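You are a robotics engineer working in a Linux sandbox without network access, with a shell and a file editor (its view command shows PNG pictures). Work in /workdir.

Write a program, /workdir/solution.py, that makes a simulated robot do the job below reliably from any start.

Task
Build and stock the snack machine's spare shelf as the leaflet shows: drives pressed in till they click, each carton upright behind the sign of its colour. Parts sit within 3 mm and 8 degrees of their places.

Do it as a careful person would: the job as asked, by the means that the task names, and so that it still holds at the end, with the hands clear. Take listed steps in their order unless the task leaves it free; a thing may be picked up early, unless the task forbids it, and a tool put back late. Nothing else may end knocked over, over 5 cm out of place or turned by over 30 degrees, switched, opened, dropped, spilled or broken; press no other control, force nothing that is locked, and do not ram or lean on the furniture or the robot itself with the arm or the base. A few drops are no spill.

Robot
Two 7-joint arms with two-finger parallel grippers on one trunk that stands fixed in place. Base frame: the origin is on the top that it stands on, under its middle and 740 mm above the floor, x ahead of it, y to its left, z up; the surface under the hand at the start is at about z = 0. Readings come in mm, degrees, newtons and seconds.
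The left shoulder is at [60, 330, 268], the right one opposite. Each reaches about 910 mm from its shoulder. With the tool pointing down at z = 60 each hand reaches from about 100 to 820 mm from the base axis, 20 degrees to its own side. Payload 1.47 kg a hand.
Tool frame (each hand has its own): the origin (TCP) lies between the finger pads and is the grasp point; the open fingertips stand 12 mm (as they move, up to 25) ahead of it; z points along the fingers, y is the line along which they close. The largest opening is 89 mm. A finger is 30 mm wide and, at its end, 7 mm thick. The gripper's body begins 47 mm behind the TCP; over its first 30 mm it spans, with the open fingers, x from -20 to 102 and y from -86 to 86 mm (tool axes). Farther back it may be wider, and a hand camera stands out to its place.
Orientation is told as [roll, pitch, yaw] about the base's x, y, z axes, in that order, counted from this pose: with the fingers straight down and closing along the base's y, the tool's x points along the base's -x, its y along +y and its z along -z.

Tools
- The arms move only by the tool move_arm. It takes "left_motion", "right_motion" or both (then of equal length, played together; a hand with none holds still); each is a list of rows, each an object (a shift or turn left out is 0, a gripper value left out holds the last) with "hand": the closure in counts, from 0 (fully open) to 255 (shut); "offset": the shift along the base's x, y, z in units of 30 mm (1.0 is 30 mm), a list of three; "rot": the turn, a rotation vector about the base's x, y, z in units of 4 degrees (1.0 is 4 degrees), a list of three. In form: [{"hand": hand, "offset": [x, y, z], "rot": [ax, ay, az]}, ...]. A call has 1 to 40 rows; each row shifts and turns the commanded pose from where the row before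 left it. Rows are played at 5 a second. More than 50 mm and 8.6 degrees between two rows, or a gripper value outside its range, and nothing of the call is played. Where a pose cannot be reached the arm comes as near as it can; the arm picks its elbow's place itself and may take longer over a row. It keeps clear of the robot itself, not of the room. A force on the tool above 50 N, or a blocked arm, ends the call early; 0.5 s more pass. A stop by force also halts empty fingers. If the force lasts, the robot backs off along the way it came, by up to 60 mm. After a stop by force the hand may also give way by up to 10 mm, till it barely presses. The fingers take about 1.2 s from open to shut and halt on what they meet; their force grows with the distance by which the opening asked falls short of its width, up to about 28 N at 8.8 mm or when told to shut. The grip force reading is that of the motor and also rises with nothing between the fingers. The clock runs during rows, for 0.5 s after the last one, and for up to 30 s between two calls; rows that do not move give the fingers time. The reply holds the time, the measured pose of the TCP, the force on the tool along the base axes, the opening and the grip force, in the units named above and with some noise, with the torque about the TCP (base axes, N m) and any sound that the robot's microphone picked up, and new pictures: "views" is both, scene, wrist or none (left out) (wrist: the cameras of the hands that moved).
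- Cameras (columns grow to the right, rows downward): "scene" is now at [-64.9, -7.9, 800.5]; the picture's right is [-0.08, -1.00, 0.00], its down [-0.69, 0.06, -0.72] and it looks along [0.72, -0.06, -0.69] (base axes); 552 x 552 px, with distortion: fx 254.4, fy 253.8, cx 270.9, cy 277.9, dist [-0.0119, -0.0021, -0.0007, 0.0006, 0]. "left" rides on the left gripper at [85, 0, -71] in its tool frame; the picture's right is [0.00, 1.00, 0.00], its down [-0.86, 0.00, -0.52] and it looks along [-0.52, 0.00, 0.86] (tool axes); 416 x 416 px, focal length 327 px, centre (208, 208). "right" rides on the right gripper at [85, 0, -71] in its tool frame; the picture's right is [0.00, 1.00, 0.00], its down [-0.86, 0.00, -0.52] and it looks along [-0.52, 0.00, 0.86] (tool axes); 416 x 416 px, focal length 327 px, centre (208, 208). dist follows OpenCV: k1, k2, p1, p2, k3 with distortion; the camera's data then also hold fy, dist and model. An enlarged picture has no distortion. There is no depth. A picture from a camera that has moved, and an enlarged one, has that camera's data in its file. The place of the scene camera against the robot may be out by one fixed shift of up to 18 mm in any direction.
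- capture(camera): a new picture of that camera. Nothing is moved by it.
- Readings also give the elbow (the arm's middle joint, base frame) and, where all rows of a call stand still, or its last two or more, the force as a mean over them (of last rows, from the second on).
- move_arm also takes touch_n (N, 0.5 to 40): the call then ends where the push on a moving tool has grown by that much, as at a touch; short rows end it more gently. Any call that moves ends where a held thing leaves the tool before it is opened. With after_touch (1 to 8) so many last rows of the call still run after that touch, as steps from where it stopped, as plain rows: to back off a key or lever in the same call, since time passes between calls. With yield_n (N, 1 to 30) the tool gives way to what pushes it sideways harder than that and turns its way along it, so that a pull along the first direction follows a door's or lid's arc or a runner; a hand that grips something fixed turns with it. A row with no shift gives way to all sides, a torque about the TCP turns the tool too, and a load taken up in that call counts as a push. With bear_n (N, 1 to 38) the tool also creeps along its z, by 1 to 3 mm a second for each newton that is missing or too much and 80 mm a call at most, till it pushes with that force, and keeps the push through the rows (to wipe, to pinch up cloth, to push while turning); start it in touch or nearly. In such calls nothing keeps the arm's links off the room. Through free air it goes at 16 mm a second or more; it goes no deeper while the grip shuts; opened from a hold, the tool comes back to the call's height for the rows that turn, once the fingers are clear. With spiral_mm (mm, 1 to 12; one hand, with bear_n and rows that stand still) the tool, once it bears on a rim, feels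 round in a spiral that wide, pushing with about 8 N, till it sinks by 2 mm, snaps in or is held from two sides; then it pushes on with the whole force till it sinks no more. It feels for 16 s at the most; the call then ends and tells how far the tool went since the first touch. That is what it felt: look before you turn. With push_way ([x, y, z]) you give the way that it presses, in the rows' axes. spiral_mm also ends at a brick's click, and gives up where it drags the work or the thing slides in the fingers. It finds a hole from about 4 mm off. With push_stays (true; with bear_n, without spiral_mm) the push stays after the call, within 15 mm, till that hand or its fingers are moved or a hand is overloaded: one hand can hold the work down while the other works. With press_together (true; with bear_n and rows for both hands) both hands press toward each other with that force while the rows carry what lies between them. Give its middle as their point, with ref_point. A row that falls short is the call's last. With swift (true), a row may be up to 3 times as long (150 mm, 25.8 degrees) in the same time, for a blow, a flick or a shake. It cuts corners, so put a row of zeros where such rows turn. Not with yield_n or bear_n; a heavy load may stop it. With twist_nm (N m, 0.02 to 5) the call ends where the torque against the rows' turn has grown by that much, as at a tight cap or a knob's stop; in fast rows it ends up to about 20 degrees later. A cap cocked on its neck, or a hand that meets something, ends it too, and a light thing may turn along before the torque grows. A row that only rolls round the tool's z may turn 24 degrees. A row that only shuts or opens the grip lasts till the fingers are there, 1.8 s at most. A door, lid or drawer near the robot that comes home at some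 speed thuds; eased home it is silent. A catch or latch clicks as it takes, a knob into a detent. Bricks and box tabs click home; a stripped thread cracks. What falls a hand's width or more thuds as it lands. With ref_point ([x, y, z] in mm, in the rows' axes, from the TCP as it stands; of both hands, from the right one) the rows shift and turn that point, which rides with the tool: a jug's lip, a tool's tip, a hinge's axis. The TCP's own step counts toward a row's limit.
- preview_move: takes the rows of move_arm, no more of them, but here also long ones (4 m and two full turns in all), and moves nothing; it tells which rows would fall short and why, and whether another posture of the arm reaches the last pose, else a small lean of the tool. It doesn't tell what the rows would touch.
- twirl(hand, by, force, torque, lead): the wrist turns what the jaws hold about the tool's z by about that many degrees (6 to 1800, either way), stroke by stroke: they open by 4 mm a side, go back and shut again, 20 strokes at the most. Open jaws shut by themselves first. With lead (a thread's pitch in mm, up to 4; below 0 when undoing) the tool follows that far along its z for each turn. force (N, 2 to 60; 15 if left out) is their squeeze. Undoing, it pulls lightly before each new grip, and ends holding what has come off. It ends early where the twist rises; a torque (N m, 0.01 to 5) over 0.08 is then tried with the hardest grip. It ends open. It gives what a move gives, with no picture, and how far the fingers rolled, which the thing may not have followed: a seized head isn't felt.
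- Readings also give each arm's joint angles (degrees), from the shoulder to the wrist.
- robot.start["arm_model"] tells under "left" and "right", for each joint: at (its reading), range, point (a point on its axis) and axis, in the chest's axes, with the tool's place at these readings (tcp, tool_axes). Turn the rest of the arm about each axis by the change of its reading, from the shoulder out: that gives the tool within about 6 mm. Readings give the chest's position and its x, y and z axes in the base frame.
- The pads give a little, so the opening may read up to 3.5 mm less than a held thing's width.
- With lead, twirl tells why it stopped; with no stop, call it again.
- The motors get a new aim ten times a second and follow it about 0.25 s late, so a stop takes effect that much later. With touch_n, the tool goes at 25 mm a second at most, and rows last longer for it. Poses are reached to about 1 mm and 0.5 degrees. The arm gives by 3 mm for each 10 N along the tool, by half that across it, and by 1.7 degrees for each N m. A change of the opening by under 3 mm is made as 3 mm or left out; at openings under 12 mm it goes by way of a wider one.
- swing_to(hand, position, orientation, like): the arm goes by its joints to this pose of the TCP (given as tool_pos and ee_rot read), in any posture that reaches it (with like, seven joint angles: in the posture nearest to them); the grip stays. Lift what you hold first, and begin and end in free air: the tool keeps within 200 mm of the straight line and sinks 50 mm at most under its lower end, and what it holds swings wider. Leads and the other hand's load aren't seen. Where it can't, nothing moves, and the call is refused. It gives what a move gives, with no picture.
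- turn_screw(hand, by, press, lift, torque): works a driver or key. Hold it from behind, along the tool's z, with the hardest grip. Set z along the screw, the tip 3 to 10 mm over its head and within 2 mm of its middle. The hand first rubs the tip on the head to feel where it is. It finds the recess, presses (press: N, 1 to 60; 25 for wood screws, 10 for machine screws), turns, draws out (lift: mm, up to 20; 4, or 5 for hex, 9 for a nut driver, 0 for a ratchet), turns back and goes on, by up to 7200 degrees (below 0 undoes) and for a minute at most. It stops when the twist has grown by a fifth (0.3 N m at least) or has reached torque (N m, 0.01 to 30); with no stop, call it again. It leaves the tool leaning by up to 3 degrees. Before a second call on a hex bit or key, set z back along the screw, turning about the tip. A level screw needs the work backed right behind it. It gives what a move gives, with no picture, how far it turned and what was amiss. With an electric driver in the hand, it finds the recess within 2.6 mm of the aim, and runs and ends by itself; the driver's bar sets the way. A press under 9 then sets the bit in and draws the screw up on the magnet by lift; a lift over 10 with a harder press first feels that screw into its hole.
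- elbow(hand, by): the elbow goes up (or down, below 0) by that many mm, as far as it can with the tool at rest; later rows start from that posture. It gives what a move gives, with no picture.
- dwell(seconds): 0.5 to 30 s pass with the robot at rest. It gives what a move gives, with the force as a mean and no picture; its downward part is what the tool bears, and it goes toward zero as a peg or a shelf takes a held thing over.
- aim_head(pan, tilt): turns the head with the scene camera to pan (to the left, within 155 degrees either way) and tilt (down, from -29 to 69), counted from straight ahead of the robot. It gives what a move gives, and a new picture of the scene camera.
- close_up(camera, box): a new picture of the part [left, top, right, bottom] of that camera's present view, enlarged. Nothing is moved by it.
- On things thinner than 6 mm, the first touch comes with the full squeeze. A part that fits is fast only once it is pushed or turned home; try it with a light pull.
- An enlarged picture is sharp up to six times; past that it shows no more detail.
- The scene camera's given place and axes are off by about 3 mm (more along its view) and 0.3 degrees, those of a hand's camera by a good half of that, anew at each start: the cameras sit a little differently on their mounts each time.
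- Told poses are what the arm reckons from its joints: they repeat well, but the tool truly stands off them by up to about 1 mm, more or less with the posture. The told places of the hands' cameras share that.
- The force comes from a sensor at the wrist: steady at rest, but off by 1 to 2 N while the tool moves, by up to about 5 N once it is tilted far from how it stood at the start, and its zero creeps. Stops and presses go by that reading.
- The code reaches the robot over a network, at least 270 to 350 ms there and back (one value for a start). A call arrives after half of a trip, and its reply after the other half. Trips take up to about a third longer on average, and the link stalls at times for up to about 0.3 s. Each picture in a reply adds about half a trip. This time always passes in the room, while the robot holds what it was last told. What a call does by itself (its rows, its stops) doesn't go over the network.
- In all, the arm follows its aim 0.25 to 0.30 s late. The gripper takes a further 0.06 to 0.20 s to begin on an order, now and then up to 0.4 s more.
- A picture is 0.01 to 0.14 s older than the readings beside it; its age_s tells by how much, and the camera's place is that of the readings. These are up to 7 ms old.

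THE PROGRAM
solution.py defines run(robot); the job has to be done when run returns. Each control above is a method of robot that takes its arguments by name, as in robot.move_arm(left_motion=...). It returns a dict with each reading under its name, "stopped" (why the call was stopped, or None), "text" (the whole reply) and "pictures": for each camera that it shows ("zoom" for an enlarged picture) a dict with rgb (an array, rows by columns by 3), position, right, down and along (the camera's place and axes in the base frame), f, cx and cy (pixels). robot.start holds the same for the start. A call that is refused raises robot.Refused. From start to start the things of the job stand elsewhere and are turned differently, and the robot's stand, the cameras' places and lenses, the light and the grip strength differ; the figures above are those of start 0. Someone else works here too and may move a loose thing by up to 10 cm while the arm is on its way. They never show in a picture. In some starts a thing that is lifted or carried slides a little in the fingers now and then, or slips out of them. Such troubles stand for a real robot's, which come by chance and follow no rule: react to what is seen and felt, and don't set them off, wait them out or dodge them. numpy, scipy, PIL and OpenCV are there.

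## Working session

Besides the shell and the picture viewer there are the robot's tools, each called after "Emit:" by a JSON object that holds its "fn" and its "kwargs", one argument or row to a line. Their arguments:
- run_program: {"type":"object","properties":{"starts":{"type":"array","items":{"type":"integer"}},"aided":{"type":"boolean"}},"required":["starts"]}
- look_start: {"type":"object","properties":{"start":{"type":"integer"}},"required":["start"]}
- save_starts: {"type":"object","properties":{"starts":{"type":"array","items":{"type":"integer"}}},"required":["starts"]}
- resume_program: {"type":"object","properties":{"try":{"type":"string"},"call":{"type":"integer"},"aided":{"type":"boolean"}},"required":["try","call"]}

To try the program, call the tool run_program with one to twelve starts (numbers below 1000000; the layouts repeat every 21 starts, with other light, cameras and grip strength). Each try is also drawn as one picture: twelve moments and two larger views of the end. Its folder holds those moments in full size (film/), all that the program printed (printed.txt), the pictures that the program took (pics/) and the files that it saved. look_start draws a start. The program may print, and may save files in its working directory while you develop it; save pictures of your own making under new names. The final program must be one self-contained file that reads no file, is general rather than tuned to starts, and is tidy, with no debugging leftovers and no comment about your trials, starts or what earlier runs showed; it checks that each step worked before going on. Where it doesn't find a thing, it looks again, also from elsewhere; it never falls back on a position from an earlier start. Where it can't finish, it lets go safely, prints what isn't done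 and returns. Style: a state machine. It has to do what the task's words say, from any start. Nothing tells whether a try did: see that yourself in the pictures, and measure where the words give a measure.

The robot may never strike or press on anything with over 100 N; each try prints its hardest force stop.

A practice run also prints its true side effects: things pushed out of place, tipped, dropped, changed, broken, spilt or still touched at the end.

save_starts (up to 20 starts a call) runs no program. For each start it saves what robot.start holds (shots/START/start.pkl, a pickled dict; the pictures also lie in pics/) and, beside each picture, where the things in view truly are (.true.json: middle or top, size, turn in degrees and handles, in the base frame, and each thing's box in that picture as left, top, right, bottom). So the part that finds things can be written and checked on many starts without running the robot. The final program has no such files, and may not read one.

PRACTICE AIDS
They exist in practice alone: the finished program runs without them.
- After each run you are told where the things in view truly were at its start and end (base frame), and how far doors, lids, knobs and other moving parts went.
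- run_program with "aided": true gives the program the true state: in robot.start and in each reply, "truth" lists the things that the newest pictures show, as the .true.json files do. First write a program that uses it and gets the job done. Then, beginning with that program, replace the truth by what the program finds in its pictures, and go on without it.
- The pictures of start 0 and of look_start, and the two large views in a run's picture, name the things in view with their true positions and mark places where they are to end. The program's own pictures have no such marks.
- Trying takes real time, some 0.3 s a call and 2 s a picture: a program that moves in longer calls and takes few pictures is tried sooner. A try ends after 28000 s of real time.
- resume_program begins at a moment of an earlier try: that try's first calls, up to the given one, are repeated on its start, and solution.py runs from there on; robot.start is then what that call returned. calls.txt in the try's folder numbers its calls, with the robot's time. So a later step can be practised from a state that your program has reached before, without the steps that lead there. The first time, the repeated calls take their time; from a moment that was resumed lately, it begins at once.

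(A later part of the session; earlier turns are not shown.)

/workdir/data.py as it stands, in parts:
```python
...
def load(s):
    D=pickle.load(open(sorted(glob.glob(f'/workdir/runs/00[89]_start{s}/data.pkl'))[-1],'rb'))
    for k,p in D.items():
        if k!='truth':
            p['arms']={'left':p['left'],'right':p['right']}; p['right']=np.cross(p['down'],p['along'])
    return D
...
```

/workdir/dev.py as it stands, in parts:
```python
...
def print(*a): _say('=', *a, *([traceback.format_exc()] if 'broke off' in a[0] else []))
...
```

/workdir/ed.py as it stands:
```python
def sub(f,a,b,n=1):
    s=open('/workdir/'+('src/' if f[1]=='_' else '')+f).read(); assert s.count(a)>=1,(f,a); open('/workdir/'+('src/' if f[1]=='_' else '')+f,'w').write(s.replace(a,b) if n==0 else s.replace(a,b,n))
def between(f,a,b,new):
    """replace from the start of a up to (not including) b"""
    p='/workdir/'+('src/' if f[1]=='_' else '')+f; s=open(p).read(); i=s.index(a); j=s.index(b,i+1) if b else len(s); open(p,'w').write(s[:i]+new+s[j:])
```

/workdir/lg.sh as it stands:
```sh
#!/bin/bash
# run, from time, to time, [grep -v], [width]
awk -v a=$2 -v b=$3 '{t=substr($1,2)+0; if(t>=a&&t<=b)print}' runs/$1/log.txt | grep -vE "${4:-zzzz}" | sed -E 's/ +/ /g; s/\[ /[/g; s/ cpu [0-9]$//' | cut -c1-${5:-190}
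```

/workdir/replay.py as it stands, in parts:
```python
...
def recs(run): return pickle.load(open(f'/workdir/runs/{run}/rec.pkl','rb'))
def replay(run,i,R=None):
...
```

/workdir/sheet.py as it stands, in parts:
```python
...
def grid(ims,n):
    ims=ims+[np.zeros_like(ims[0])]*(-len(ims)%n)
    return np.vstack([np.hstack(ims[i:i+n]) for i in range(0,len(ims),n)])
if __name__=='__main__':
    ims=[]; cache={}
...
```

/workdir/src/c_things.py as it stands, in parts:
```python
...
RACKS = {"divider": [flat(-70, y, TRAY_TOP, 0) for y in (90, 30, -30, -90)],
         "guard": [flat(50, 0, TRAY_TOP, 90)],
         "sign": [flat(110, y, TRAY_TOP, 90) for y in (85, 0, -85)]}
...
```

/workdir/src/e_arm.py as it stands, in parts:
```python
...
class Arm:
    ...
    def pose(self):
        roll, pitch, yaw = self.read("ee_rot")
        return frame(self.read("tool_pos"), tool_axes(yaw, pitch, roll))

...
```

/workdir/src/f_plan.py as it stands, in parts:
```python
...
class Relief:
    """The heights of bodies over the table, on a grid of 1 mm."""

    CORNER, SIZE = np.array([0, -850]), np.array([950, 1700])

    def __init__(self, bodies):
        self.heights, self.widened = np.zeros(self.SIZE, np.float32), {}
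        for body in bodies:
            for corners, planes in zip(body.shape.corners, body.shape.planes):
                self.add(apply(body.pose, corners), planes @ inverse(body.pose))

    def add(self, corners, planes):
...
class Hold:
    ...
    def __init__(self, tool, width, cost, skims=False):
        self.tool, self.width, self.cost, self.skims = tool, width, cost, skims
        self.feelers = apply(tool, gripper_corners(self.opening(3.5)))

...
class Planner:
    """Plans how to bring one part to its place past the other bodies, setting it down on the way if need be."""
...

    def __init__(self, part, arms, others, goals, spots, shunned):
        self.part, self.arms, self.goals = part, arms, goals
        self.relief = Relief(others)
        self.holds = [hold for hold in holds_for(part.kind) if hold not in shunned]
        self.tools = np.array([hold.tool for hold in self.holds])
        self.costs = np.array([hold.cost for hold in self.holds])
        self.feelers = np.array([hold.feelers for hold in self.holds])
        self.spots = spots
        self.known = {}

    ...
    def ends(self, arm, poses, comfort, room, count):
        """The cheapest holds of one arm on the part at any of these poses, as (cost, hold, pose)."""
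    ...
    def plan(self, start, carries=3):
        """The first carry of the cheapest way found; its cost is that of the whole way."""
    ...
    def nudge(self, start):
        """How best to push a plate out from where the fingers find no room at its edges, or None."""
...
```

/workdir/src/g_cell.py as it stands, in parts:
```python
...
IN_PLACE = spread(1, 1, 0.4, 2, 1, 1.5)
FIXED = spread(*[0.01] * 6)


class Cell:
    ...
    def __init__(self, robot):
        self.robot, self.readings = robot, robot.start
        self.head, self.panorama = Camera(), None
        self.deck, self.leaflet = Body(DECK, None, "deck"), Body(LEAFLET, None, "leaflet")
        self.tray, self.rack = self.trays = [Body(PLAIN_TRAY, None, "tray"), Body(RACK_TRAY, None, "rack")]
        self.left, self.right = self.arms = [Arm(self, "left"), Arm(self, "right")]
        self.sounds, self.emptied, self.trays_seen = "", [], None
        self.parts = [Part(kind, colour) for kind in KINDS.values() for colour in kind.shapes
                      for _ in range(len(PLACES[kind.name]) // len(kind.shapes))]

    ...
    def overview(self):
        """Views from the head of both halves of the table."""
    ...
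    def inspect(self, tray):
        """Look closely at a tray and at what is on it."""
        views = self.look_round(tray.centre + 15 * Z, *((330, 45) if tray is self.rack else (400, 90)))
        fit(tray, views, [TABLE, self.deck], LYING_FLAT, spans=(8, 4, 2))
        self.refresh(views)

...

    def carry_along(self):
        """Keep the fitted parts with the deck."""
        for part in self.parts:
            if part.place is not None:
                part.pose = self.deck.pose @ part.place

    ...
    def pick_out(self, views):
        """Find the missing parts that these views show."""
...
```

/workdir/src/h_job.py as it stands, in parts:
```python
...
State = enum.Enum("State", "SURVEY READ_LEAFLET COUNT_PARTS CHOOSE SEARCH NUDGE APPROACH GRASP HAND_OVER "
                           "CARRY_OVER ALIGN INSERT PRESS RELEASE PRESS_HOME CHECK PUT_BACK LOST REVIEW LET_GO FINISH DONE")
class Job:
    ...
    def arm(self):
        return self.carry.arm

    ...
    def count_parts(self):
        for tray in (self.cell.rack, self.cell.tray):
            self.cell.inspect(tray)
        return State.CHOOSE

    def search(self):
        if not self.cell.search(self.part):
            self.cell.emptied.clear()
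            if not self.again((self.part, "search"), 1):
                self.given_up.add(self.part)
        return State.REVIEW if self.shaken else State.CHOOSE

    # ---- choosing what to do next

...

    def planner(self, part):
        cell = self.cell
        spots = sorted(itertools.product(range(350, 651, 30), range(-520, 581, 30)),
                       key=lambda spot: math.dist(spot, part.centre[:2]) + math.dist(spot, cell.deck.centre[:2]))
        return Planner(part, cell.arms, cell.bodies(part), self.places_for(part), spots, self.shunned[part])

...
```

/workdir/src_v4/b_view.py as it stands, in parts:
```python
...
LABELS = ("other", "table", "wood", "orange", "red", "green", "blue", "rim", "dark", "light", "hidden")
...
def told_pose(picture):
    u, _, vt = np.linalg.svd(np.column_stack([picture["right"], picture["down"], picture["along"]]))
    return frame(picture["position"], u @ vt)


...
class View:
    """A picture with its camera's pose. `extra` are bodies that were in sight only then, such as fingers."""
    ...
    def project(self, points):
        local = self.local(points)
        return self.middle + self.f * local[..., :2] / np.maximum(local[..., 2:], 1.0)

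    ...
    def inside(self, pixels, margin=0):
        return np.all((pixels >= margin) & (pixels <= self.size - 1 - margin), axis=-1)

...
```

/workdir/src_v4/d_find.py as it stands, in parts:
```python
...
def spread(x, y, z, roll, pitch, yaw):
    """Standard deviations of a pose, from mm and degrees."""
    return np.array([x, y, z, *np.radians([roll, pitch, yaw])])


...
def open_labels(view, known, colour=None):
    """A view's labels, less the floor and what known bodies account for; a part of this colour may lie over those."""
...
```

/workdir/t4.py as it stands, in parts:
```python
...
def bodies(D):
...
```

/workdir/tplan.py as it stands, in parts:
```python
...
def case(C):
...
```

```bash
cd /workdir && cat src/b_view.py; cat lib.py
```

```text
# ---------------------------------------------------------------- pictures

COLOURS = {"table": (100, 124, 102), "wood": (190, 168, 129), "plate": (168, 170, 168), "rim": (48, 61, 68),
           "black": (59, 58, 56), "gear": (220, 220, 200), "orange": (154, 85, 38), "red": (150, 50, 45),
           "green": (75, 125, 58), "blue": (58, 80, 122), "white": (205, 200, 190), "steel": (165, 162, 152),
           "paper": (190, 190, 184), "stand": (140, 138, 132), "finger": (35, 35, 32), "unknown": (128, 128, 128)}
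MATERIAL = {name: index for index, name in enumerate(COLOURS)}
LABELS = ("other", "table", "wood", "orange", "red", "green", "blue", "rim", "dark", "light", "hidden")

# How much a pixel with each label speaks for or against a material.
SUPPORT = {"wood": {"wood": 1, "table": -1, "light": -0.3, "rim": -0.5},
           "plate": {"light": 1, "table": -1, "wood": -1, "rim": -0.3, "dark": -0.5},
           "rim": {"rim": 1, "dark": 0.7, "light": -0.3, "table": -1, "wood": -1},
           "black": {"dark": 1, "rim": 0.2, "light": -0.5, "table": -1, "wood": -1},
           "gear": {"light": 2, "dark": -1, "table": -1, "wood": -0.3},
           "white": {"light": 1, "table": -1, "wood": -0.3, "rim": -0.5, "dark": -0.5},
           "steel": {"light": 1, "other": 0.5, "table": -0.3, "wood": -0.1, "rim": -0.3},
           "paper": {"light": 1, "other": 0.5, "table": -1, "wood": -1},
           "stand": {"light": 1, "other": 1, "dark": 1, "table": -1, "wood": -1},
           "orange": {"orange": 1, "table": -1, "wood": -1, "light": -0.7, "rim": -0.5, "dark": -0.2}}
SUPPORT.update({colour: {colour: 1, "table": -1, "wood": -0.7, "rim": -0.3} for colour in ("red", "green", "blue")})
SUPPORT = {name: np.float32([values.get(label, 0) for label in LABELS]) for name, values in SUPPORT.items()}


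def tones(rgb):
    """Two hue coordinates that ignore shading, and a weakly weighted brightness."""
    logs = np.log(np.asarray(rgb, np.float32) + 12)
    return np.stack([logs[..., 0] - logs[..., 1], logs[..., 2] - logs[..., 1], 0.45 * logs.mean(-1)], -1)


TONES = tones(list(COLOURS.values()))


def label_colours(rgb):
    """The index in LABELS of each pixel's colour."""
    warm, cold, bright = np.moveaxis(tones(rgb), -1, 0)
    hue, depth = np.degrees(np.arctan2(cold, warm)), np.hypot(warm, cold)
    rules = {"red": (hue > -30) & (hue < 10) & (depth > 0.35),
             "orange": (hue > -68) & (hue < -30) & (depth > 0.5),
             "green": (hue > -145) & (hue < -92) & (cold < -0.36),
             "blue": (hue > 100) & (hue < 140) & (depth > 0.17),
             "table": (np.hypot(warm + 0.19, cold + 0.18) < 0.11) & (bright > 1.75),
             "rim": (hue > 140) & (depth > 0.09) & (bright < 2.2),
             "wood": (hue > np.where(bright > 2.3, -115, -85)) & (hue < -50) & (depth > 0.17) & (bright > 1.95),
             "dark": (depth < 0.22) & (bright < 2.1),
             "light": (depth < 0.17) & (bright > 2.15)}
    return np.select(list(rules.values()), [LABELS.index(name) for name in rules], 0).astype(np.uint8)


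def paint(canvas, points, value):
    """Fill the convex hull of these points."""
    cv2.fillConvexPoly(canvas, cv2.convexHull(np.int32(np.round(points * 8))), int(value), shift=3)


def told_pose(picture):
    u, _, vt = np.linalg.svd(np.column_stack([picture["right"], picture["down"], picture["along"]]))
    return frame(picture["position"], u @ vt)


class Camera:
    """What is known of one camera: how it sits on its mount, and its colour cast."""

    def __init__(self):
        self.mount, self.gain = np.eye(4), np.ones(3, np.float32)

    def balance(self, rgb, wooden):
        """The picture in true colours, judged by the table and by the trays, which show where `wooden` says."""
        pixels = rgb[2::4, 2::4].reshape(-1, 3)
        true = np.where(wooden[2::4, 2::4].reshape(-1, 1), COLOURS["wood"], COLOURS["table"])
        usable = (pixels[:, 1] > 60) & (pixels.max(1) < 245)
        for chosen in (usable & ~wooden[2::4, 2::4].ravel(), usable):
            casts, centre = (tones(pixels * self.gain) - tones(true))[:, :2], 0
            for radius in (0.16, 0.1, 0.08):
                alike = chosen & (np.linalg.norm(casts - centre, axis=1) < radius)
                centre = np.median(casts[alike], axis=0) if alike.any() else 0
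            if alike.mean() > 0.04:
                self.gain = np.float32(np.percentile(true[alike] / pixels[alike].clip(1), 45, axis=0))
                break
        return rgb * self.gain


class View:
    """A picture with its camera's pose. `extra` are bodies that were in sight only then, such as fingers."""

    def __init__(self, picture, camera, told, extra=(), trays=()):
        self.camera, self.told = camera, told
        self.f, self.middle = picture["f"], np.array([picture["cx"], picture["cy"]]) - 0.5
        self.rgb = cv2.GaussianBlur(np.asarray(picture["rgb"], np.float32), (0, 0), 0.7)
        self.rgb = camera.balance(self.rgb, self.cover([tray for tray in trays if tray.pose is not None]))
        self.size, self.extra = np.array(self.rgb.shape[1::-1]), list(extra)

    @property
    def pose(self):
        return self.told @ self.camera.mount

    def labels(self):
        return label_colours(self.rgb)

    def cover(self, bodies, grow=0):
        """Mask of the pixels that these bodies take up."""
        mask = np.zeros(self.rgb.shape[:2], np.uint8)
        for body in bodies:
            for corners in body.shape.corners:
                points = apply(body.pose, corners)
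                if self.local(points)[:, 2].max() > 5:
                    paint(mask, np.clip(self.project(points), -4000, 4000), 1)
        return (cv2.dilate(mask, np.ones((2 * grow + 1,) * 2, np.uint8)) if grow else mask) > 0

    @property
    def origin(self):
        return self.pose[:3, 3]

    def local(self, points):
        return (np.asarray(points, float) - self.origin) @ self.pose[:3, :3]

    def project(self, points):
        local = self.local(points)
        return self.middle + self.f * local[..., :2] / np.maximum(local[..., 2:], 1.0)

    def rays(self, pixels):
        pixels = np.asarray(pixels, float)
        local = np.concatenate([(pixels - self.middle) / self.f, np.ones(pixels.shape[:-1] + (1,))], -1)
        return local / np.linalg.norm(local, axis=-1, keepdims=True) @ self.pose[:3, :3].T

    def on_level(self, pixels, z):
        rays = self.rays(pixels)
        return self.origin + rays * ((z - self.origin[2]) / np.minimum(rays[..., 2:], -1e-3))

    def inside(self, pixels, margin=0):
        return np.all((pixels >= margin) & (pixels <= self.size - 1 - margin), axis=-1)

    def sample(self, pixels):
        pixels = np.asarray(pixels, np.float32)
        grid = pixels.reshape(len(pixels), -1, 2)
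        parts = [cv2.remap(self.rgb, part[..., 0], part[..., 1], cv2.INTER_LINEAR, borderMode=cv2.BORDER_REPLICATE)
                 for part in np.array_split(grid, len(grid) // 30000 + 1)]
        return np.concatenate(parts).reshape(pixels.shape[:-1] + (3,))


class Outline:
    """The points of a body's outline that a view should show, and where the picture has them."""

    def __init__(self, view, body, others, spacing=4.0):
        self.view, shape = view, body.shape
        eye = apply(inverse(body.pose), view.origin)
        facing = shape.edge_planes[..., :3] @ eye + shape.edge_planes[..., 3] > 0
        edges = np.flatnonzero(facing[:, 0] != facing[:, 1])
        ends = apply(body.pose, shape.vertices[shape.edges[edges]])
        ahead = view.local(ends)[..., 2].min(1) > 10
        edges, pixels = edges[ahead], view.project(ends[ahead])
        along = pixels[:, 1] - pixels[:, 0]
        length = np.maximum(np.linalg.norm(along, axis=1), 1e-6)
        counts = np.minimum((length / spacing + 0.5).astype(int), 250)
        row = np.repeat(np.arange(len(edges)), counts)
        share = (np.arange(len(row)) - np.repeat(np.cumsum(counts) - counts, counts) + 0.5) / counts[row]
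        edge = edges[row]
        a, b = shape.vertices[shape.edges[edge]].transpose(1, 0, 2)
        points = a + (b - a) * share[:, None]
        world = apply(body.pose, points)
        at = view.project(world)
        normal = (along / length[:, None])[row] @ np.array([[0, 1.0], [-1.0, 0]])
        outward = shape.edge_planes[edge][..., :3].sum(1) @ body.pose[:3, :3].T
        normal *= np.where(np.sum((view.project(world + 0.2 * outward) - at) * normal, 1) < 0, -1, 1)[:, None]
        keep = np.flatnonzero(view.inside(at, 4))
        bodies = [body] + [other for other in others + (view.extra if body.shape is not FINGERTIPS else []) if other is not body]
        probes = np.concatenate([at[keep] + normal[keep] * out for out in (-0.3, 1.0, 2.5)])
        reach, met, material = (v.reshape(3, -1) for v in cast(bodies, view.origin, view.rays(probes)))
        depth = np.linalg.norm(world[keep] - view.origin, axis=1)
        own = np.array([MATERIAL[name] for name in shape.materials])[shape.edge_piece[edge[keep]]]
        seen = (met[0] == 0) & (material[0] == own) & (reach[0] > depth - 12)
        seen &= (material[1] != own) & (material[1] == material[2])
        seen &= np.all((met[1:] == 0) | (reach[1:] > depth - 5), axis=0)
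        seen &= ~((material[1] == MATERIAL["finger"]) & (own == MATERIAL["black"]))
        if body.shape is FINGERTIPS:
            seen &= points[keep, 2] > -2
        keep = keep[seen]
        self.points, self.pixels, self.normals = points[keep], at[keep], normal[keep]
        self.edge, self.share = edge[keep], share[keep]
        self.inner, self.outer = own[seen], material[1][seen]
        self.found, self.strength = self.pixels, np.zeros(len(keep))

    def search(self, span):
        """Along each normal, find the step in colour that the two materials should make."""
        if not len(self.points):
            return self
        steps = np.arange(-span - 1.5, span + 1.6, 0.5)
        rgb = self.view.sample(self.pixels[:, None] + self.normals[:, None] * steps[:, None])
        tone = tones(rgb)
        change = tone[:, 4:] - tone[:, :-4]
        expected = TONES[self.outer] - TONES[self.inner]
        size = np.linalg.norm(expected, axis=1)
        score = np.einsum("ijk,ik->ij", change, expected / np.maximum(size, 1e-6)[:, None])
        vague = [MATERIAL["steel"], MATERIAL["stand"], MATERIAL["unknown"], -1]
        free = np.isin(self.inner, vague) | np.isin(self.outer, vague)
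        score[free] = np.linalg.norm(change[free], axis=-1)
        score /= np.where(free, 0.3, np.maximum(size, 0.15))[:, None]
        offsets = steps[2:-2]
        peak = np.zeros(score.shape, bool)
        peak[:, 1:-1] = (score[:, 1:-1] >= score[:, :-2]) & (score[:, 1:-1] > score[:, 2:])
        best = np.argmax(np.where(peak, score * (1 - 0.4 * (offsets / span) ** 2), -1), axis=1)
        rows = np.arange(len(best))
        self.strength = np.where(peak[rows, best], score[rows, best], 0)
        contrast = np.linalg.norm(rgb[:, 4:] - rgb[:, :-4], axis=-1)
        window = np.abs(offsets - offsets[best][:, None]) <= 1.6
        mass = (contrast * window) ** 4 + 1e-9 * window
        self.found = self.pixels + self.normals * ((mass @ offsets) / mass.sum(1))[:, None]
        return self

    def misses(self, pose):
        """Signed distance (px) of each outline point, at this pose of the body, from its edge."""
        return np.sum((self.view.project(apply(pose, self.points)) - self.found) * self.normals, axis=1)

    def slopes(self, pose, about):
        """Change of the misses with a small shift and turn of the body, given in the frame `about`."""
        world = apply(pose, self.points)
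        local = self.view.local(world)
        slope = np.column_stack([self.normals, -np.sum(self.normals * local[:, :2], 1) / local[:, 2]])
        slope = slope * self.view.f / local[:, 2:] @ self.view.pose[:3, :3].T @ about[:3, :3]
        return np.hstack([slope, np.cross(apply(inverse(about), world), slope)])

    def weights(self, misses, scale):
        return np.clip((self.strength - 0.1) / 0.2, 0, 1) / (1 + (misses / scale) ** 2) ** 2

    def agreement(self, pose, within=1.5):
        return (self.strength > 0.15) & (np.abs(self.misses(pose)) < within)

import glob,os,sys,time,re
exec('\n'.join(open(f).read() for f in sorted(glob.glob(os.path.dirname(os.path.abspath(__file__))+'/src/*.py'))))
import pickle,json
from mont import mont
def draw(view,outlines,scale=2,gamma=1):
    im=cv2.resize(np.clip(255*(view.rgb/255)**gamma,0,255).astype(np.uint8)[:,:,::-1],None,fx=scale,fy=scale,interpolation=cv2.INTER_CUBIC)
    for o in outlines:
        ok=(o.strength>0.15)&(np.linalg.norm(o.found-o.pixels,axis=1)<1.5)
        for p,k in zip(o.pixels,ok):
            q=((p+0.5)*scale-0.5)*16
            cv2.circle(im,(int(q[0]),int(q[1])),16,(0,255,255) if k else (255,0,255),-1,cv2.LINE_AA,4)
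    return im
```

```bash
cd /workdir && python - <<'EOF'
import cv2,numpy as np
ims=[]
for s in range(20):
    im=cv2.imread(f'shots/{s}/pics/000_scene.png')[170:450]
    im=cv2.resize(im,(400,203),interpolation=cv2.INTER_AREA); cv2.putText(im,str(s),(3,16),0,.6,(0,255,255),2); ims.append(im)
cv2.imwrite('/tmp/s.png',np.vstack([np.hstack(ims[i:i+4]) for i in range(0,20,4)]))
EOF
```

```text
(no output)
```

View /tmp/s.png

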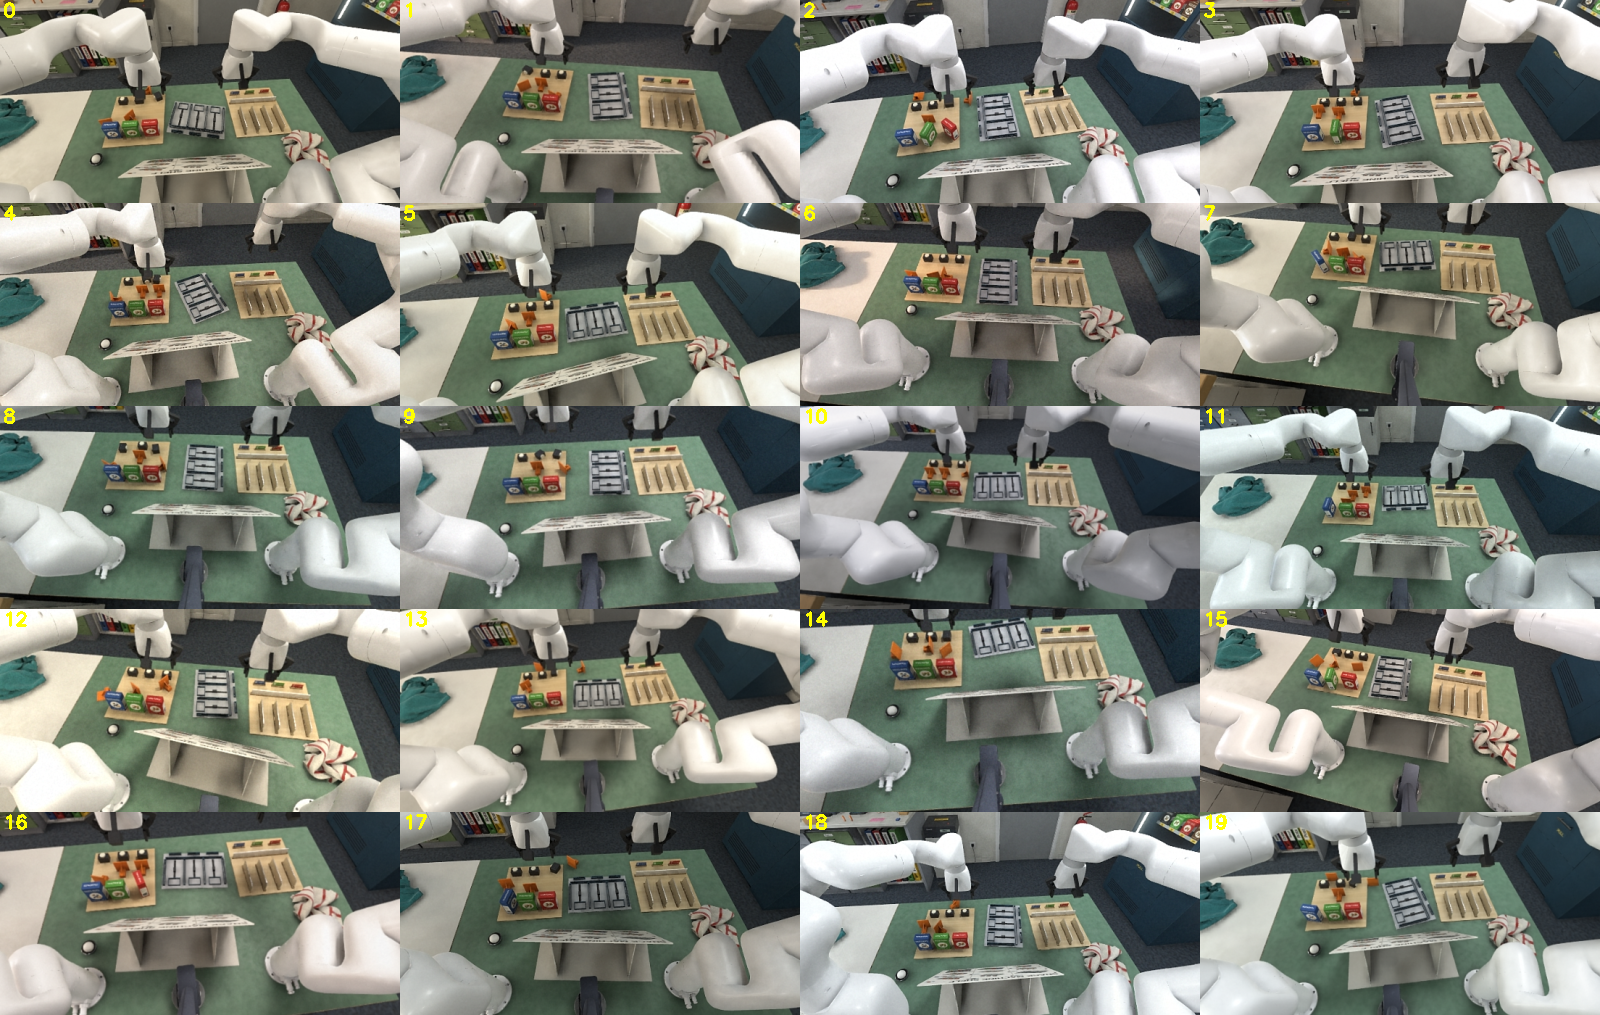

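```bash
cd /workdir && grep -n "def open_labels" -A16 src/d_find.py; grep -n "Relief(" src/*.py; grep -n "Planner(" src/*.py *.py; cat tcase.py | head -30; ls runs | grep -E '^02[3-6]' | tr '\n' ' '; ls runs/026_start94/pics | sort -n | head -20; cat runs/026_start94/pics/002_zoom.json
```

```text
97:def open_labels(view, known, colour=None):
98-    """A view's labels, less the floor and what known bodies account for; a part of this colour may lie over those."""
99-    labels, covered = view.labels.copy(), view.cover(known, grow=1)
100-    if colour in LABELS:
101-        covered &= (labels != LABELS.index(colour)) | view.cover([body for body in known if colour in body.shape.materials], grow=1)
102-    labels[view.cover(view.extra, grow=6) | covered | ~view.cover([TABLE])] = LABELS.index("hidden")
103-    return labels
104-
105-
106-def shadow_of(shape, pose, eye, level, corner, size, grain):
107-    """The materials of a shape, as the eye sees them against a level plane."""
108-    canvas = np.zeros((size, size), np.uint8)
109-    pieces = [apply(pose, corners) for corners in shape.corners]
110-    order = range(len(pieces)) if len(pieces) > 5 else np.argsort([-np.linalg.norm(p.mean(0) - eye) for p in pieces])
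111-    for index in order:
112-        rays = pieces[index] - eye
113-        spots = eye[:2] + rays[:, :2] * (level - eye[2]) / np.minimum(rays[:, 2:], -1)
src/d_find.py:201:    feet = points[points[:, 2] - Relief(others).under(points, 4) < 5]
src/d_find.py:221:        heights = Relief(others).under(points, 1)
src/f_plan.py:154:        self.relief = Relief(others)
src/g_cell.py:45:            return Relief(self.bodies(arm.held, self.leaflet))
src/g_cell.py:92:        relief, tool = Relief(self.bodies(arm.held)), pose @ inverse(arm.grip)
src/g_cell.py:401:        loose = Relief([other for other in self.parts if other.place is None and other.pose is not None])
src/h_job.py:102:        loose = Relief([other for other in cell.parts if other.place is None and other.pose is not None and other is not part])
src/h_job.py:333:        relief = Relief(cell.bodies(part))
src/h_job.py:111:        return Planner(part, cell.arms, cell.bodies(part), self.places_for(part), spots, self.shunned[part])
dry.py:22:                pl_=Planner(p,arms,[deck,lf]+trays+[q for q in parts if q is not p],lf,goals,spots)
dry2.py:23:            t=Planner(p,arms,others,lf,goals,spots).plan(p.pose)
e2.py:20:        t=Planner(part,c.arms,c.bodies(part),c.leaflet,goals,[]).plan(part.pose,1); a=t.arm
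solution.py:2281:        return Planner(part, cell.arms, cell.bodies(part), self.places_for(part), spots, self.shunned[part])
t17.py:12:    P=Planner(sign,arms,[deck,guard]+divs,lf,[],[])
t17.py:19:P=Planner(p,arms,[deck,lf]+trays+[q for q in parts if q is not p],lf,[dp@q for q in PLACES['pusher']],spots)
from sheet import *
from tplan import case
def planned(run,i,name):
    R=recs(run); st=[(p,pl) for p,pl,_ in R[i]['state']]
    rb=type('R',(),{})(); rb.start=pickle.load(open('/workdir/shots/1/start.pkl','rb')); idx=[q.name for q in Cell(rb).parts].index(name) if isinstance(name,str) else name
    j,c,p=case(('','',idx,st)); return j,c,p,j.planner(p)
023_start63 023_start64 023_start65 023_start66 023_start67 023_start71 023_start72 023_start78 024_start66 025_start85 025_start86 025_start87 025_start88 025_start89 025_start90 025_start93 025_start99 026_start107 026_start91 026_start92 026_start94 026_start95 026_start96 026_start97 026_start98 000_left.json
000_left.png
000_right.json
000_right.png
000_scene.json
000_scene.png
009_scene.json
009_scene.png
010_zoom.json
010_zoom.png
011_zoom.json
011_zoom.png
012_zoom.json
012_zoom.png
015_right.json
015_right.png
017_right.json
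017_right.png
020_right.json
020_right.pngcat: runs/026_start94/pics/002_zoom.json: No such file or directory
```

```bash
cd /workdir && grep -n "^TABLE" -B1 -A2 src/c_things.py; cat runs/026_start94/pics/010_zoom.json | tr -d ' \n'; echo; cat > tclut.py <<'EOF'
from sheet import *
def overview_of(run):
    R=recs(run); i=next(k for k,r in enumerate(R) if r['name']=='confirm' and len(r['views'])==2 and all(s[0] is not None for s in r['state']) )
    c,p,vs,r=replay(run,i,R); head=vs[1].camera; head.gain=np.ones(3,np.float32)
    out=[]
    for f in sorted(glob.glob(f'runs/{run}/pics/*_zoom.png'),key=lambda f:int(os.path.basename(f).split('_')[0]))[:2]:
        d=json.load(open(f[:-3]+'json')); d['rgb']=cv2.imread(f)[:,:,::-1]
        out.append(View(d,head,told_pose(d),[],c.trays))
    return c,out
if __name__=='__main__':
    ims=[]
    for run in sys.argv[1:]:
        c,vs=overview_of(run)
        x,y=np.meshgrid(np.arange(800,150,-3.),np.arange(750,-750,-3.),indexing='ij'); g=np.stack([x,y,0*x+10],-1)
        im=np.zeros(x.shape+(3,),np.uint8); lab=np.full(x.shape,LABELS.index('hidden'))
        for v in vs:
            px=v.project(g); ok=v.inside(px); q=np.round(px[ok]).astype(int)
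            im[ok]=np.clip(v.rgb[q[:,1],q[:,0]],0,255)[:,::-1]; lab[ok]=open_labels(v,c.bodies())[q[:,1],q[:,0]]
        pal=np.uint8([(255,0,255),(0,120,0),(100,180,220),(0,128,255),(0,0,255),(0,255,0),(255,0,0),(128,128,0),(40,40,40),(255,255,255),(128,128,128)])
        ims+= [im,pal[lab]]
    cv2.imwrite('/tmp/s.png',grid(ims,2))
EOF
python tclut.py 026_start94 026_start91 025_start99 026_start97 025_start93
```

```text
81-
82:TABLE = Body(Shape([("table", box((-150, 702), (-750, 750), (-20, 0)))]), np.eye(4), "table")
83-WORKTOP = np.array([(200, -680), (705, 680)])  # corners of the area in which things are looked for
84-DECK = deck_shape()
{"position":[-80.2,-0.1,780.1],"right":[-0.0015,-1.0,0.0],"down":[-0.8384,0.0013,-0.545],"along":[0.545,-0.0008,-0.8384],"f":688.2,"cx":501.8,"cy":308.9,"age_s":0.024}
```

View /tmp/s.png

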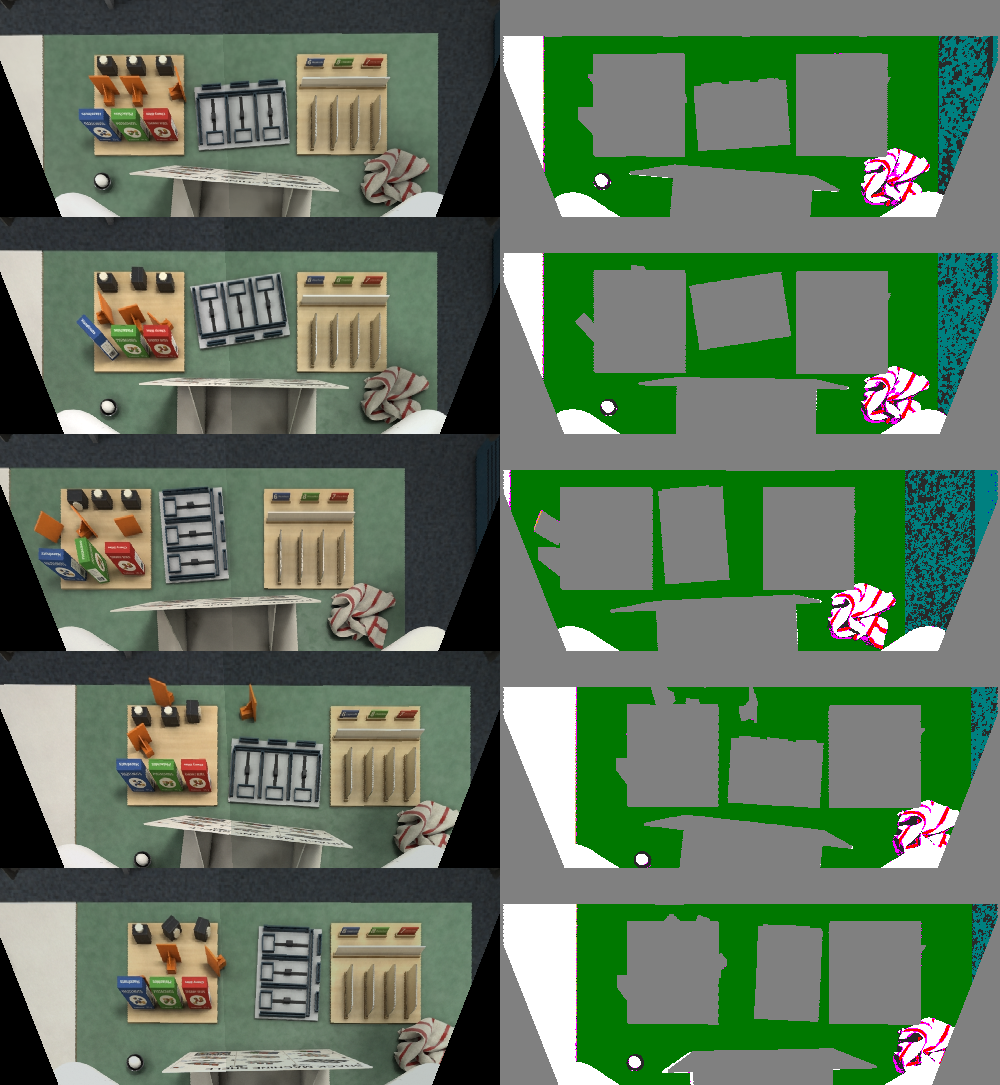

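```bash
cd /workdir && cp -r src src_v5 && python - <<'EOF'
from ed import *
sub('f_plan.py','''    """The heights of bodies over the table, on a grid of 1 mm."""''','''    """The heights of bodies, and of the ground that they stand on, on a grid of 1 mm."""''')
sub('f_plan.py','''    def __init__(self, bodies):
        self.heights, self.widened = np.zeros(self.SIZE, np.float32), {}''','''    def __init__(self, bodies, ground=0.0):
        self.heights, self.widened = np.full(self.SIZE, ground, np.float32), {}''')
sub('f_plan.py','''    def __init__(self, part, arms, others, goals, spots, shunned):
        self.part, self.arms, self.goals = part, arms, goals
        self.relief = Relief(others)
''','''    def __init__(self, part, arms, relief, goals, spots, shunned):
        self.part, self.arms, self.relief, self.goals = part, arms, relief, goals
''')
sub('g_cell.py','''FIXED = spread(*[0.01] * 6)
''','''FIXED = spread(*[0.01] * 6)
CLUTTER_HEIGHT = 50.0  # how high the things are taken to be that have no part in the job
''')
sub('g_cell.py','''        self.sounds, self.emptied, self.trays_seen = "", [], None
''','''        self.sounds, self.emptied, self.trays_seen, self.clutter = "", [], None, 0.0
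''')
sub('g_cell.py','''            return Relief(self.bodies(arm.held, self.leaflet))''','''            return Relief(self.bodies(arm.held, self.leaflet), self.clutter)''')
sub('g_cell.py','''relief, tool = Relief(self.bodies(arm.held)), pose''','''relief, tool = Relief(self.bodies(arm.held), self.clutter), pose''')
sub('g_cell.py','''    def carry_along(self):''','''    def map_clutter(self):
        """Mark where the head sees neither the bare table nor a known thing: something else lies there, or the table ends."""
        if any(part.pose is None for part in self.parts):
            return
        cells = np.moveaxis(np.mgrid[2:Relief.SIZE[0]:5, 2:Relief.SIZE[1]:5], 0, -1) + Relief.CORNER
        strange = np.zeros(cells.shape[:2], np.uint8)
        for view in self.overview():
            pixels = np.round(view.project(np.pad(cells, ((0, 0), (0, 0), (0, 1))))).astype(int)
            seen = view.inside(pixels)
            labels = open_labels(view, self.bodies())[pixels[seen, 1], pixels[seen, 0]]
            strange[seen] |= ~np.isin(labels, [LABELS.index("table"), LABELS.index("hidden")])
        strange = cv2.dilate(cv2.erode(strange, np.ones((5, 5))), np.ones((7, 7)))
        self.clutter = CLUTTER_HEIGHT * np.kron(strange, np.ones((5, 5), np.float32))

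    def carry_along(self):''')
sub('h_job.py','''            self.cell.inspect(tray)
        return State.CHOOSE
''','''            self.cell.inspect(tray)
        self.cell.map_clutter()
        return State.CHOOSE
''')
sub('h_job.py','''                self.given_up.add(self.part)
        return State.REVIEW if self.shaken else State.CHOOSE
''','''                self.given_up.add(self.part)
        self.cell.map_clutter()
        return State.REVIEW if self.shaken else State.CHOOSE
''')
sub('h_job.py','''    def planner(self, part):
        cell = self.cell
''','''    def planner(self, part):
        """A part for which no way was found twice over is planned for as if only the job's things lay about."""
        cell = self.cell
        relief = Relief(cell.bodies(part), cell.clutter if self.tries[part, "plan"] < 2 else 0.0)
''')
sub('h_job.py','''Planner(part, cell.arms, cell.bodies(part), self''','''Planner(part, cell.arms, relief, self''')
EOF
cat > t34.py <<'EOF'
from tclut import *
ims=[]
for run in sorted(os.path.basename(d) for d in glob.glob('runs/02[356]_start*')):
    c,vs=overview_of(run); c.overview=lambda: vs
    t=time.time(); c.map_clutter(); 
    h=Relief(c.bodies(),c.clutter).heights
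    im=np.dstack([np.clip(h*3,0,255),np.clip(h*3,0,255),np.clip(h*3+c.clutter*3,0,255)]).astype(np.uint8)[800:150:-4,1600:100:-4]
    im=np.ascontiguousarray(im); cv2.putText(im,run,(100,14),0,.45,(0,255,255),1); ims.append(im)
print(time.time()-t)
cv2.imwrite('/tmp/s.png',grid(ims,4))
EOF
python t34.py
```

```text
0.09218907356262207
```

View /tmp/s.png

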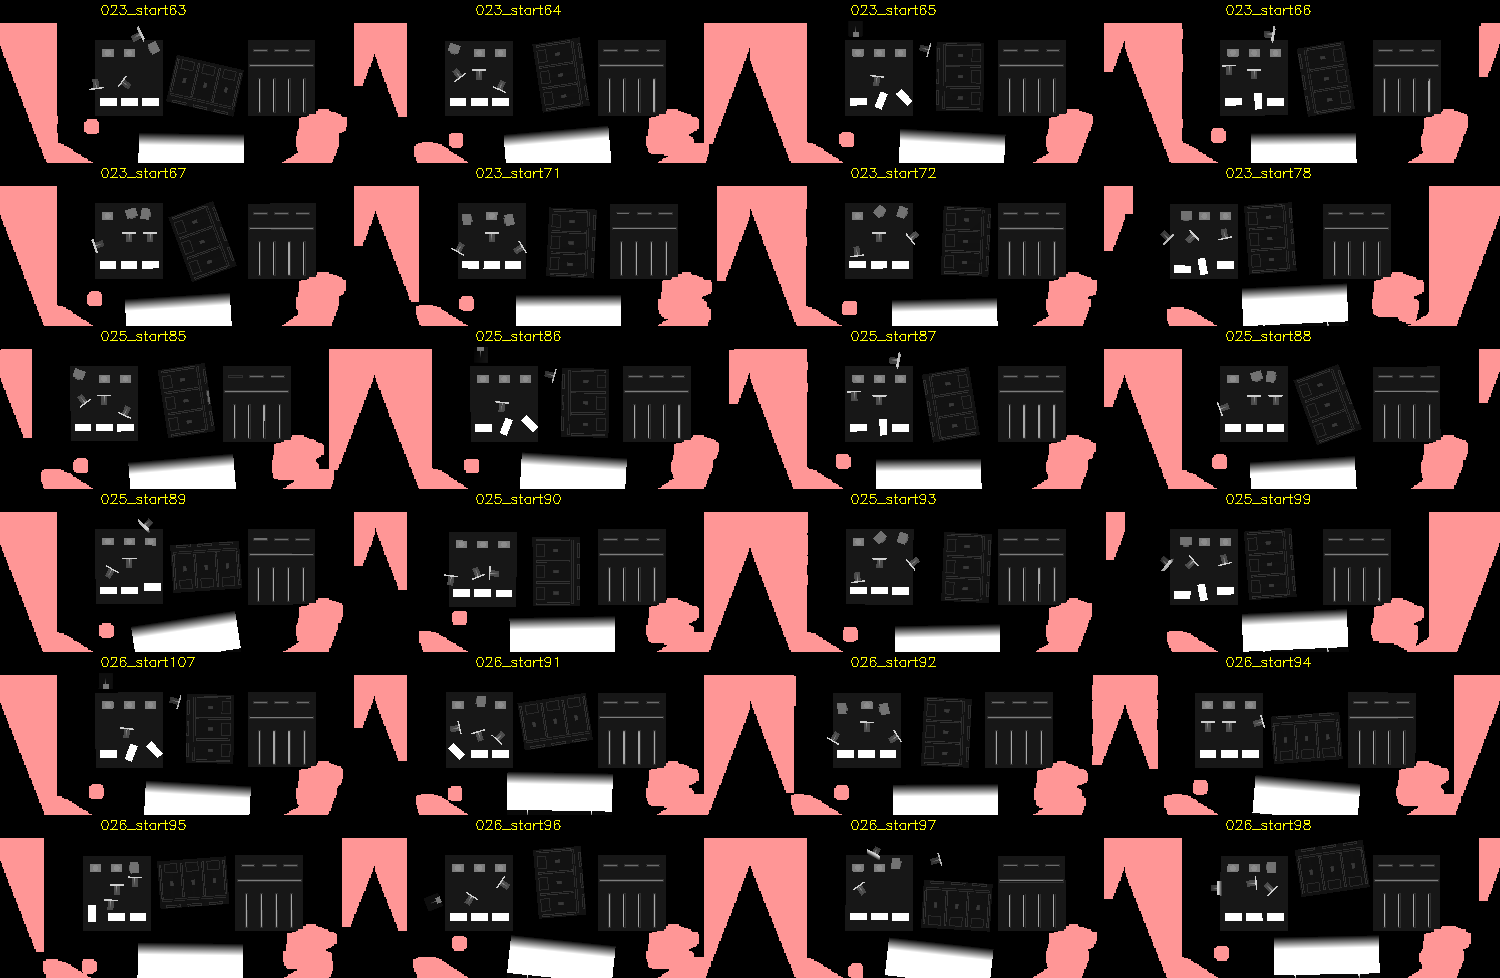

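```bash
cd /workdir && cat tplan.py | head -20; cat > t35.py <<'EOF'
from tclut import *
from tplan import case
run='026_start94'; c0,vs=overview_of(run); c0.overview=lambda: vs; c0.map_clutter()
R=recs(run)
for i in (114,117,119):
    st=[(p,pl) for p,pl,_ in R[i]['state']]
    if i!=119:
        # state after the refresh: use the record that follows
        j=next(k for k in range(i+1,len(R)) if R[k]['name']=='confirm' and all(s[0] is not None for s in R[k]['state'])) if 0 else None
    c,_,v,r=replay(run,i,R)
    if i!=119:
        idx=next(k for k,p in enumerate(c.parts) if p.pose is None); c.emptied=[c.rack.pose@s for s in RACKS['divider']]; c.pick_out(v)
    else: idx=r['part']
    st=[(b.pose,getattr(b,'place',None)) for b in [c.deck,c.leaflet,c.tray,c.rack]+c.parts]
    j,c,p=case(('','',idx,st))
    for cl in (0.0,c0.clutter):
        c.clutter=cl; t=time.time(); P=j.planner(p); T=P.plan(p.pose); N=None if T else P.nudge(p.pose)
        print(i,p.centre,T and (T.arm.side,round(T.cost,1),(p.pose@T.hold.tool)[:3,3],bool(T.relay)),N and (N.start[:3,3],N.shift),round(time.time()-t))
EOF
python t35.py
```

```text
from sheet import *
class _R: pass
def case(C):
    run,name,idx,st=C; rb=_R(); rb.start=pickle.load(open('/workdir/shots/1/start.pkl','rb')); j=Job(rb); c=j.cell; j.lanes=['blue','red','green']
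    for b,(pose,place) in zip([c.deck,c.leaflet,c.tray,c.rack]+c.parts,st):
        b.pose=pose
        if isinstance(b,Part): b.place=place
    p=c.parts[idx]
    for a in c.arms: a.chain.keep_off()
    for q in c.parts:
        if q is not p and q.place is None and q.pose is not None and (level_at([c.deck],*q.centre[:2]) or q.kind.thin and c.slot_of(q) is None): q.pose=None
    return j,c,p
if __name__=='__main__':
  for k,C in pickle.load(open(f'cases{sys.argv[1]}.pkl','rb')).items():
    if len(sys.argv)>2 and str(k) not in sys.argv[2:]: continue
    j,c,p=case(C); t0=time.time(); pl=j.planner(p); t=pl.plan(p.pose,3)
    print(k,p.name[-4:],'g%d'%len(pl.goals) if not pl.goals else '','NONE' +str((lambda d:d and (d.arm.side,d.shift))(pl.nudge(p.pose))) if not t else ('F' if t.final else 'R' if t.relay else 'S')+'%.0f'%t.cost,'%.0fs'%(time.time()-t0) if time.time()-t0>4 else '',end='| ',flush=True)
114 [ 420.4 -329.8   14.9] None (array([ 505.4, -329.9,   37.9]), array([-95. ,   0.1,   0. ])) 1
114 [ 420.4 -329.8   14.9] None (array([ 334.6, -326.9,   37.6]), array([49.5, -7. ,  0. ])) 1
117 [ 381.3 -334.3    9.5] ('right', np.float64(4.9), array([ 324.3, -334.4,   33. ]), True) None 1
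117 [ 381.3 -334.3    9.5] None (array([ 466.3, -334.3,   32.4]), array([-50.,  -0.,   0.])) 3
119 [ 381.3 -334.3    9.5] ('right', np.float64(4.9), array([ 324.3, -334.4,   33. ]), True) None 0
119 [ 381.3 -334.3    9.5] None (array([ 466.3, -334.3,   32.4]), array([-50.,  -0.,   0.])) 3
```

```bash
cd /workdir && python - <<'EOF'
from ed import *
sub('h_job.py','''        relief = Relief(cell.bodies(part), cell.clutter if self.tries[part, "plan"] < 2 else 0.0)
''','''        clutter = cell.clutter * (Relief([part]).heights == 0) if self.tries[part, "plan"] < 2 else 0.0
''')
sub('h_job.py','''Planner(part, cell.arms, relief, self''','''Planner(part, cell.arms, Relief(cell.bodies(part), clutter), self''')
EOF
python t35.py; ./lg.sh 026_start94 1296 2100 'sight_load|follow_deck|calibrate|trays|confirm r' 200 | head -90
```

```text
114 [ 420.4 -329.8   14.9] None (array([ 505.4, -329.9,   37.9]), array([-95. ,   0.1,   0. ])) 1
114 [ 420.4 -329.8   14.9] None (array([ 334.6, -326.9,   37.6]), array([49.5, -7. ,  0. ])) 1
117 [ 381.3 -334.3    9.5] ('right', np.float64(4.9), array([ 324.3, -334.4,   33. ]), True) None 1
117 [ 381.3 -334.3    9.5] None None 0
119 [ 381.3 -334.3    9.5] ('right', np.float64(4.9), array([ 324.3, -334.4,   33. ]), True) None 0
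119 [ 381.3 -334.3    9.5] None None 0
[1296 #558] sits_right r150 pusher False 0.49 off [0.2 -0.1 -0.1 -0. -0.4 0.2] | err [0.1 0.4 -0.3] tilt 0 yaw 94.0
[1316 #563] sits_right r151 pusher False 0.4 off [0.2 -0.1 -0.1 -0.1 -0.6 0.3] | err [-0.4 0.8 -0.3] tilt 0 yaw 94.0
[1316 #563] sits_right r152 pusher True 0.95 off [-0.4 -0.2 -0.1 -0.1 -0.2 -0.2] | err [0.9 0.4 -0.3] tilt 0 yaw 94.0
[1316 #563] sits_right r153 pusher False 0.47 off [-0.5 -0.1 -0. -0.1 -0.4 0.1] | err [1. 0.3 -0.3] tilt 0 yaw 94.0
[1337 #569] sits_right r154 pusher False 0.36 off [-0.6 -0.2 -0.1 0. 0.3 -0.2] | err [1. 0.7 -0.3] tilt 0 yaw 94.0
[1337 #569] sits_right r155 divider True 0.9 off [0.1 0.4 -0. 0.2 0.2 0.1] | err [0.2 0.2 -0.4] tilt 0 yaw -86.0
[1337 #569] sits_right r156 divider False 0.38 off [0.2 0.2 0. 0.1 0. 0.1] | err [0.3 0.3 -0.4] tilt 0 yaw 94.0
[1356 #574] sits_right r157 divider False 0.29 off [0.5 1. -0. 0.1 0.7 -0.6] | err [-0.3 -0. -0.4] tilt 0 yaw 94.0
[1356 #574] REVIEW > CHOOSE
[1356 #574] CHOOSE > SEARCH
[1380 #584] refresh r158 found | missing pusher,pusher,divider
[1412 #590] refresh r161 found divider [431.6 -202.4 9.1] [0.11, -0.99, 0.0] | missing pusher,pusher
[1437 #597] refresh r165 found | missing pusher,pusher,divider
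[1468 #606] refresh r168 found | missing pusher,pusher,divider
[1488 #612] refresh r172 found | missing pusher,pusher,divider
[1518 #619] refresh r174 found | missing pusher,pusher,divider
[1546 #625] refresh r178 found | missing pusher,pusher,divider
[1546 #625] SEARCH > CHOOSE cpu 70
[1546 #625] CHOOSE > SEARCH
[1568 #634] refresh r181 found | missing pusher,pusher,divider,divider
[1603 #640] refresh r187 found divider [420.1 -253.2 32. ] ; divider [433.8 -203.2 12.8] [-0.05, -0.98, 0.19] | missing pusher,pusher
[1633 #648] refresh r192 found | missing pusher,pusher,divider
[1658 #655] refresh r198 found divider [458.6 519.5 20.9] | missing pusher,pusher
[1678 #661] refresh r205 found | missing pusher,pusher
[1703 #669] refresh r207 found | missing pusher,pusher
[1728 #676] refresh r211 found | missing pusher,pusher
[1728 #676] SEARCH > CHOOSE cpu 59
[1728 #676] CHOOSE > SEARCH
[1747 #685] refresh r214 found | missing pusher,pusher
[1768 #691] refresh r215 found | missing pusher,pusher
[1788 #699] refresh r217 found | missing pusher,pusher
[1812 #706] refresh r219 found | missing pusher,pusher
[1828 #712] refresh r224 found | missing pusher,pusher
[1850 #719] refresh r226 found | missing pusher,pusher
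[1873 #726] refresh r230 found | missing pusher,pusher
[1873 #726] SEARCH > CHOOSE cpu 27
[1873 #726] CHOOSE > SEARCH
[1892 #735] refresh r233 found | missing pusher,pusher
[1911 #741] refresh r234 found | missing pusher,pusher
[1933 #749] refresh r236 found | missing pusher,pusher
[1957 #756] refresh r238 found | missing pusher,pusher
[1974 #762] refresh r243 found | missing pusher,pusher
[1998 #769] refresh r245 found | missing pusher,pusher
[2022 #776] refresh r249 found | missing pusher,pusher
[2022 #776] SEARCH > CHOOSE cpu 30
[2022 #776] CHOOSE > APPROACH divider [458.5 520.4 24. ] left to place [453.6 -102.9 6.6] cost 0.3 w3 open 31/15 tilt 0/0 tcp [0. 0. 44.1]
[2030 #780] APPROACH > GRASP
[2040 #784] GRASP > CARRY_OVER width 2.8 F [-0.4 0. -0.1] grip 24.3
[2051 #786] CARRY_OVER > ALIGN width 2.8 F [-0.3 -0.1 -0.1] grip 24.5
[2065 #794] ALIGN > PUT_BACK
[2075 #796] touch left at [457.8 520.3 43.7] short [0.9 0.4 2.9] F [-0.5 -0.3 0.9] T [0.05, -0.01, 0.04]
[2079 #798] PUT_BACK > CHOOSE
[2079 #798] CHOOSE > SEARCH
[2100 #809] refresh r255 found divider [348.6 617.6 17.1] [-0.01, -0.58, 0.81] | missing pusher,pusher
[2100 #809] SEARCH > REVIEW
```

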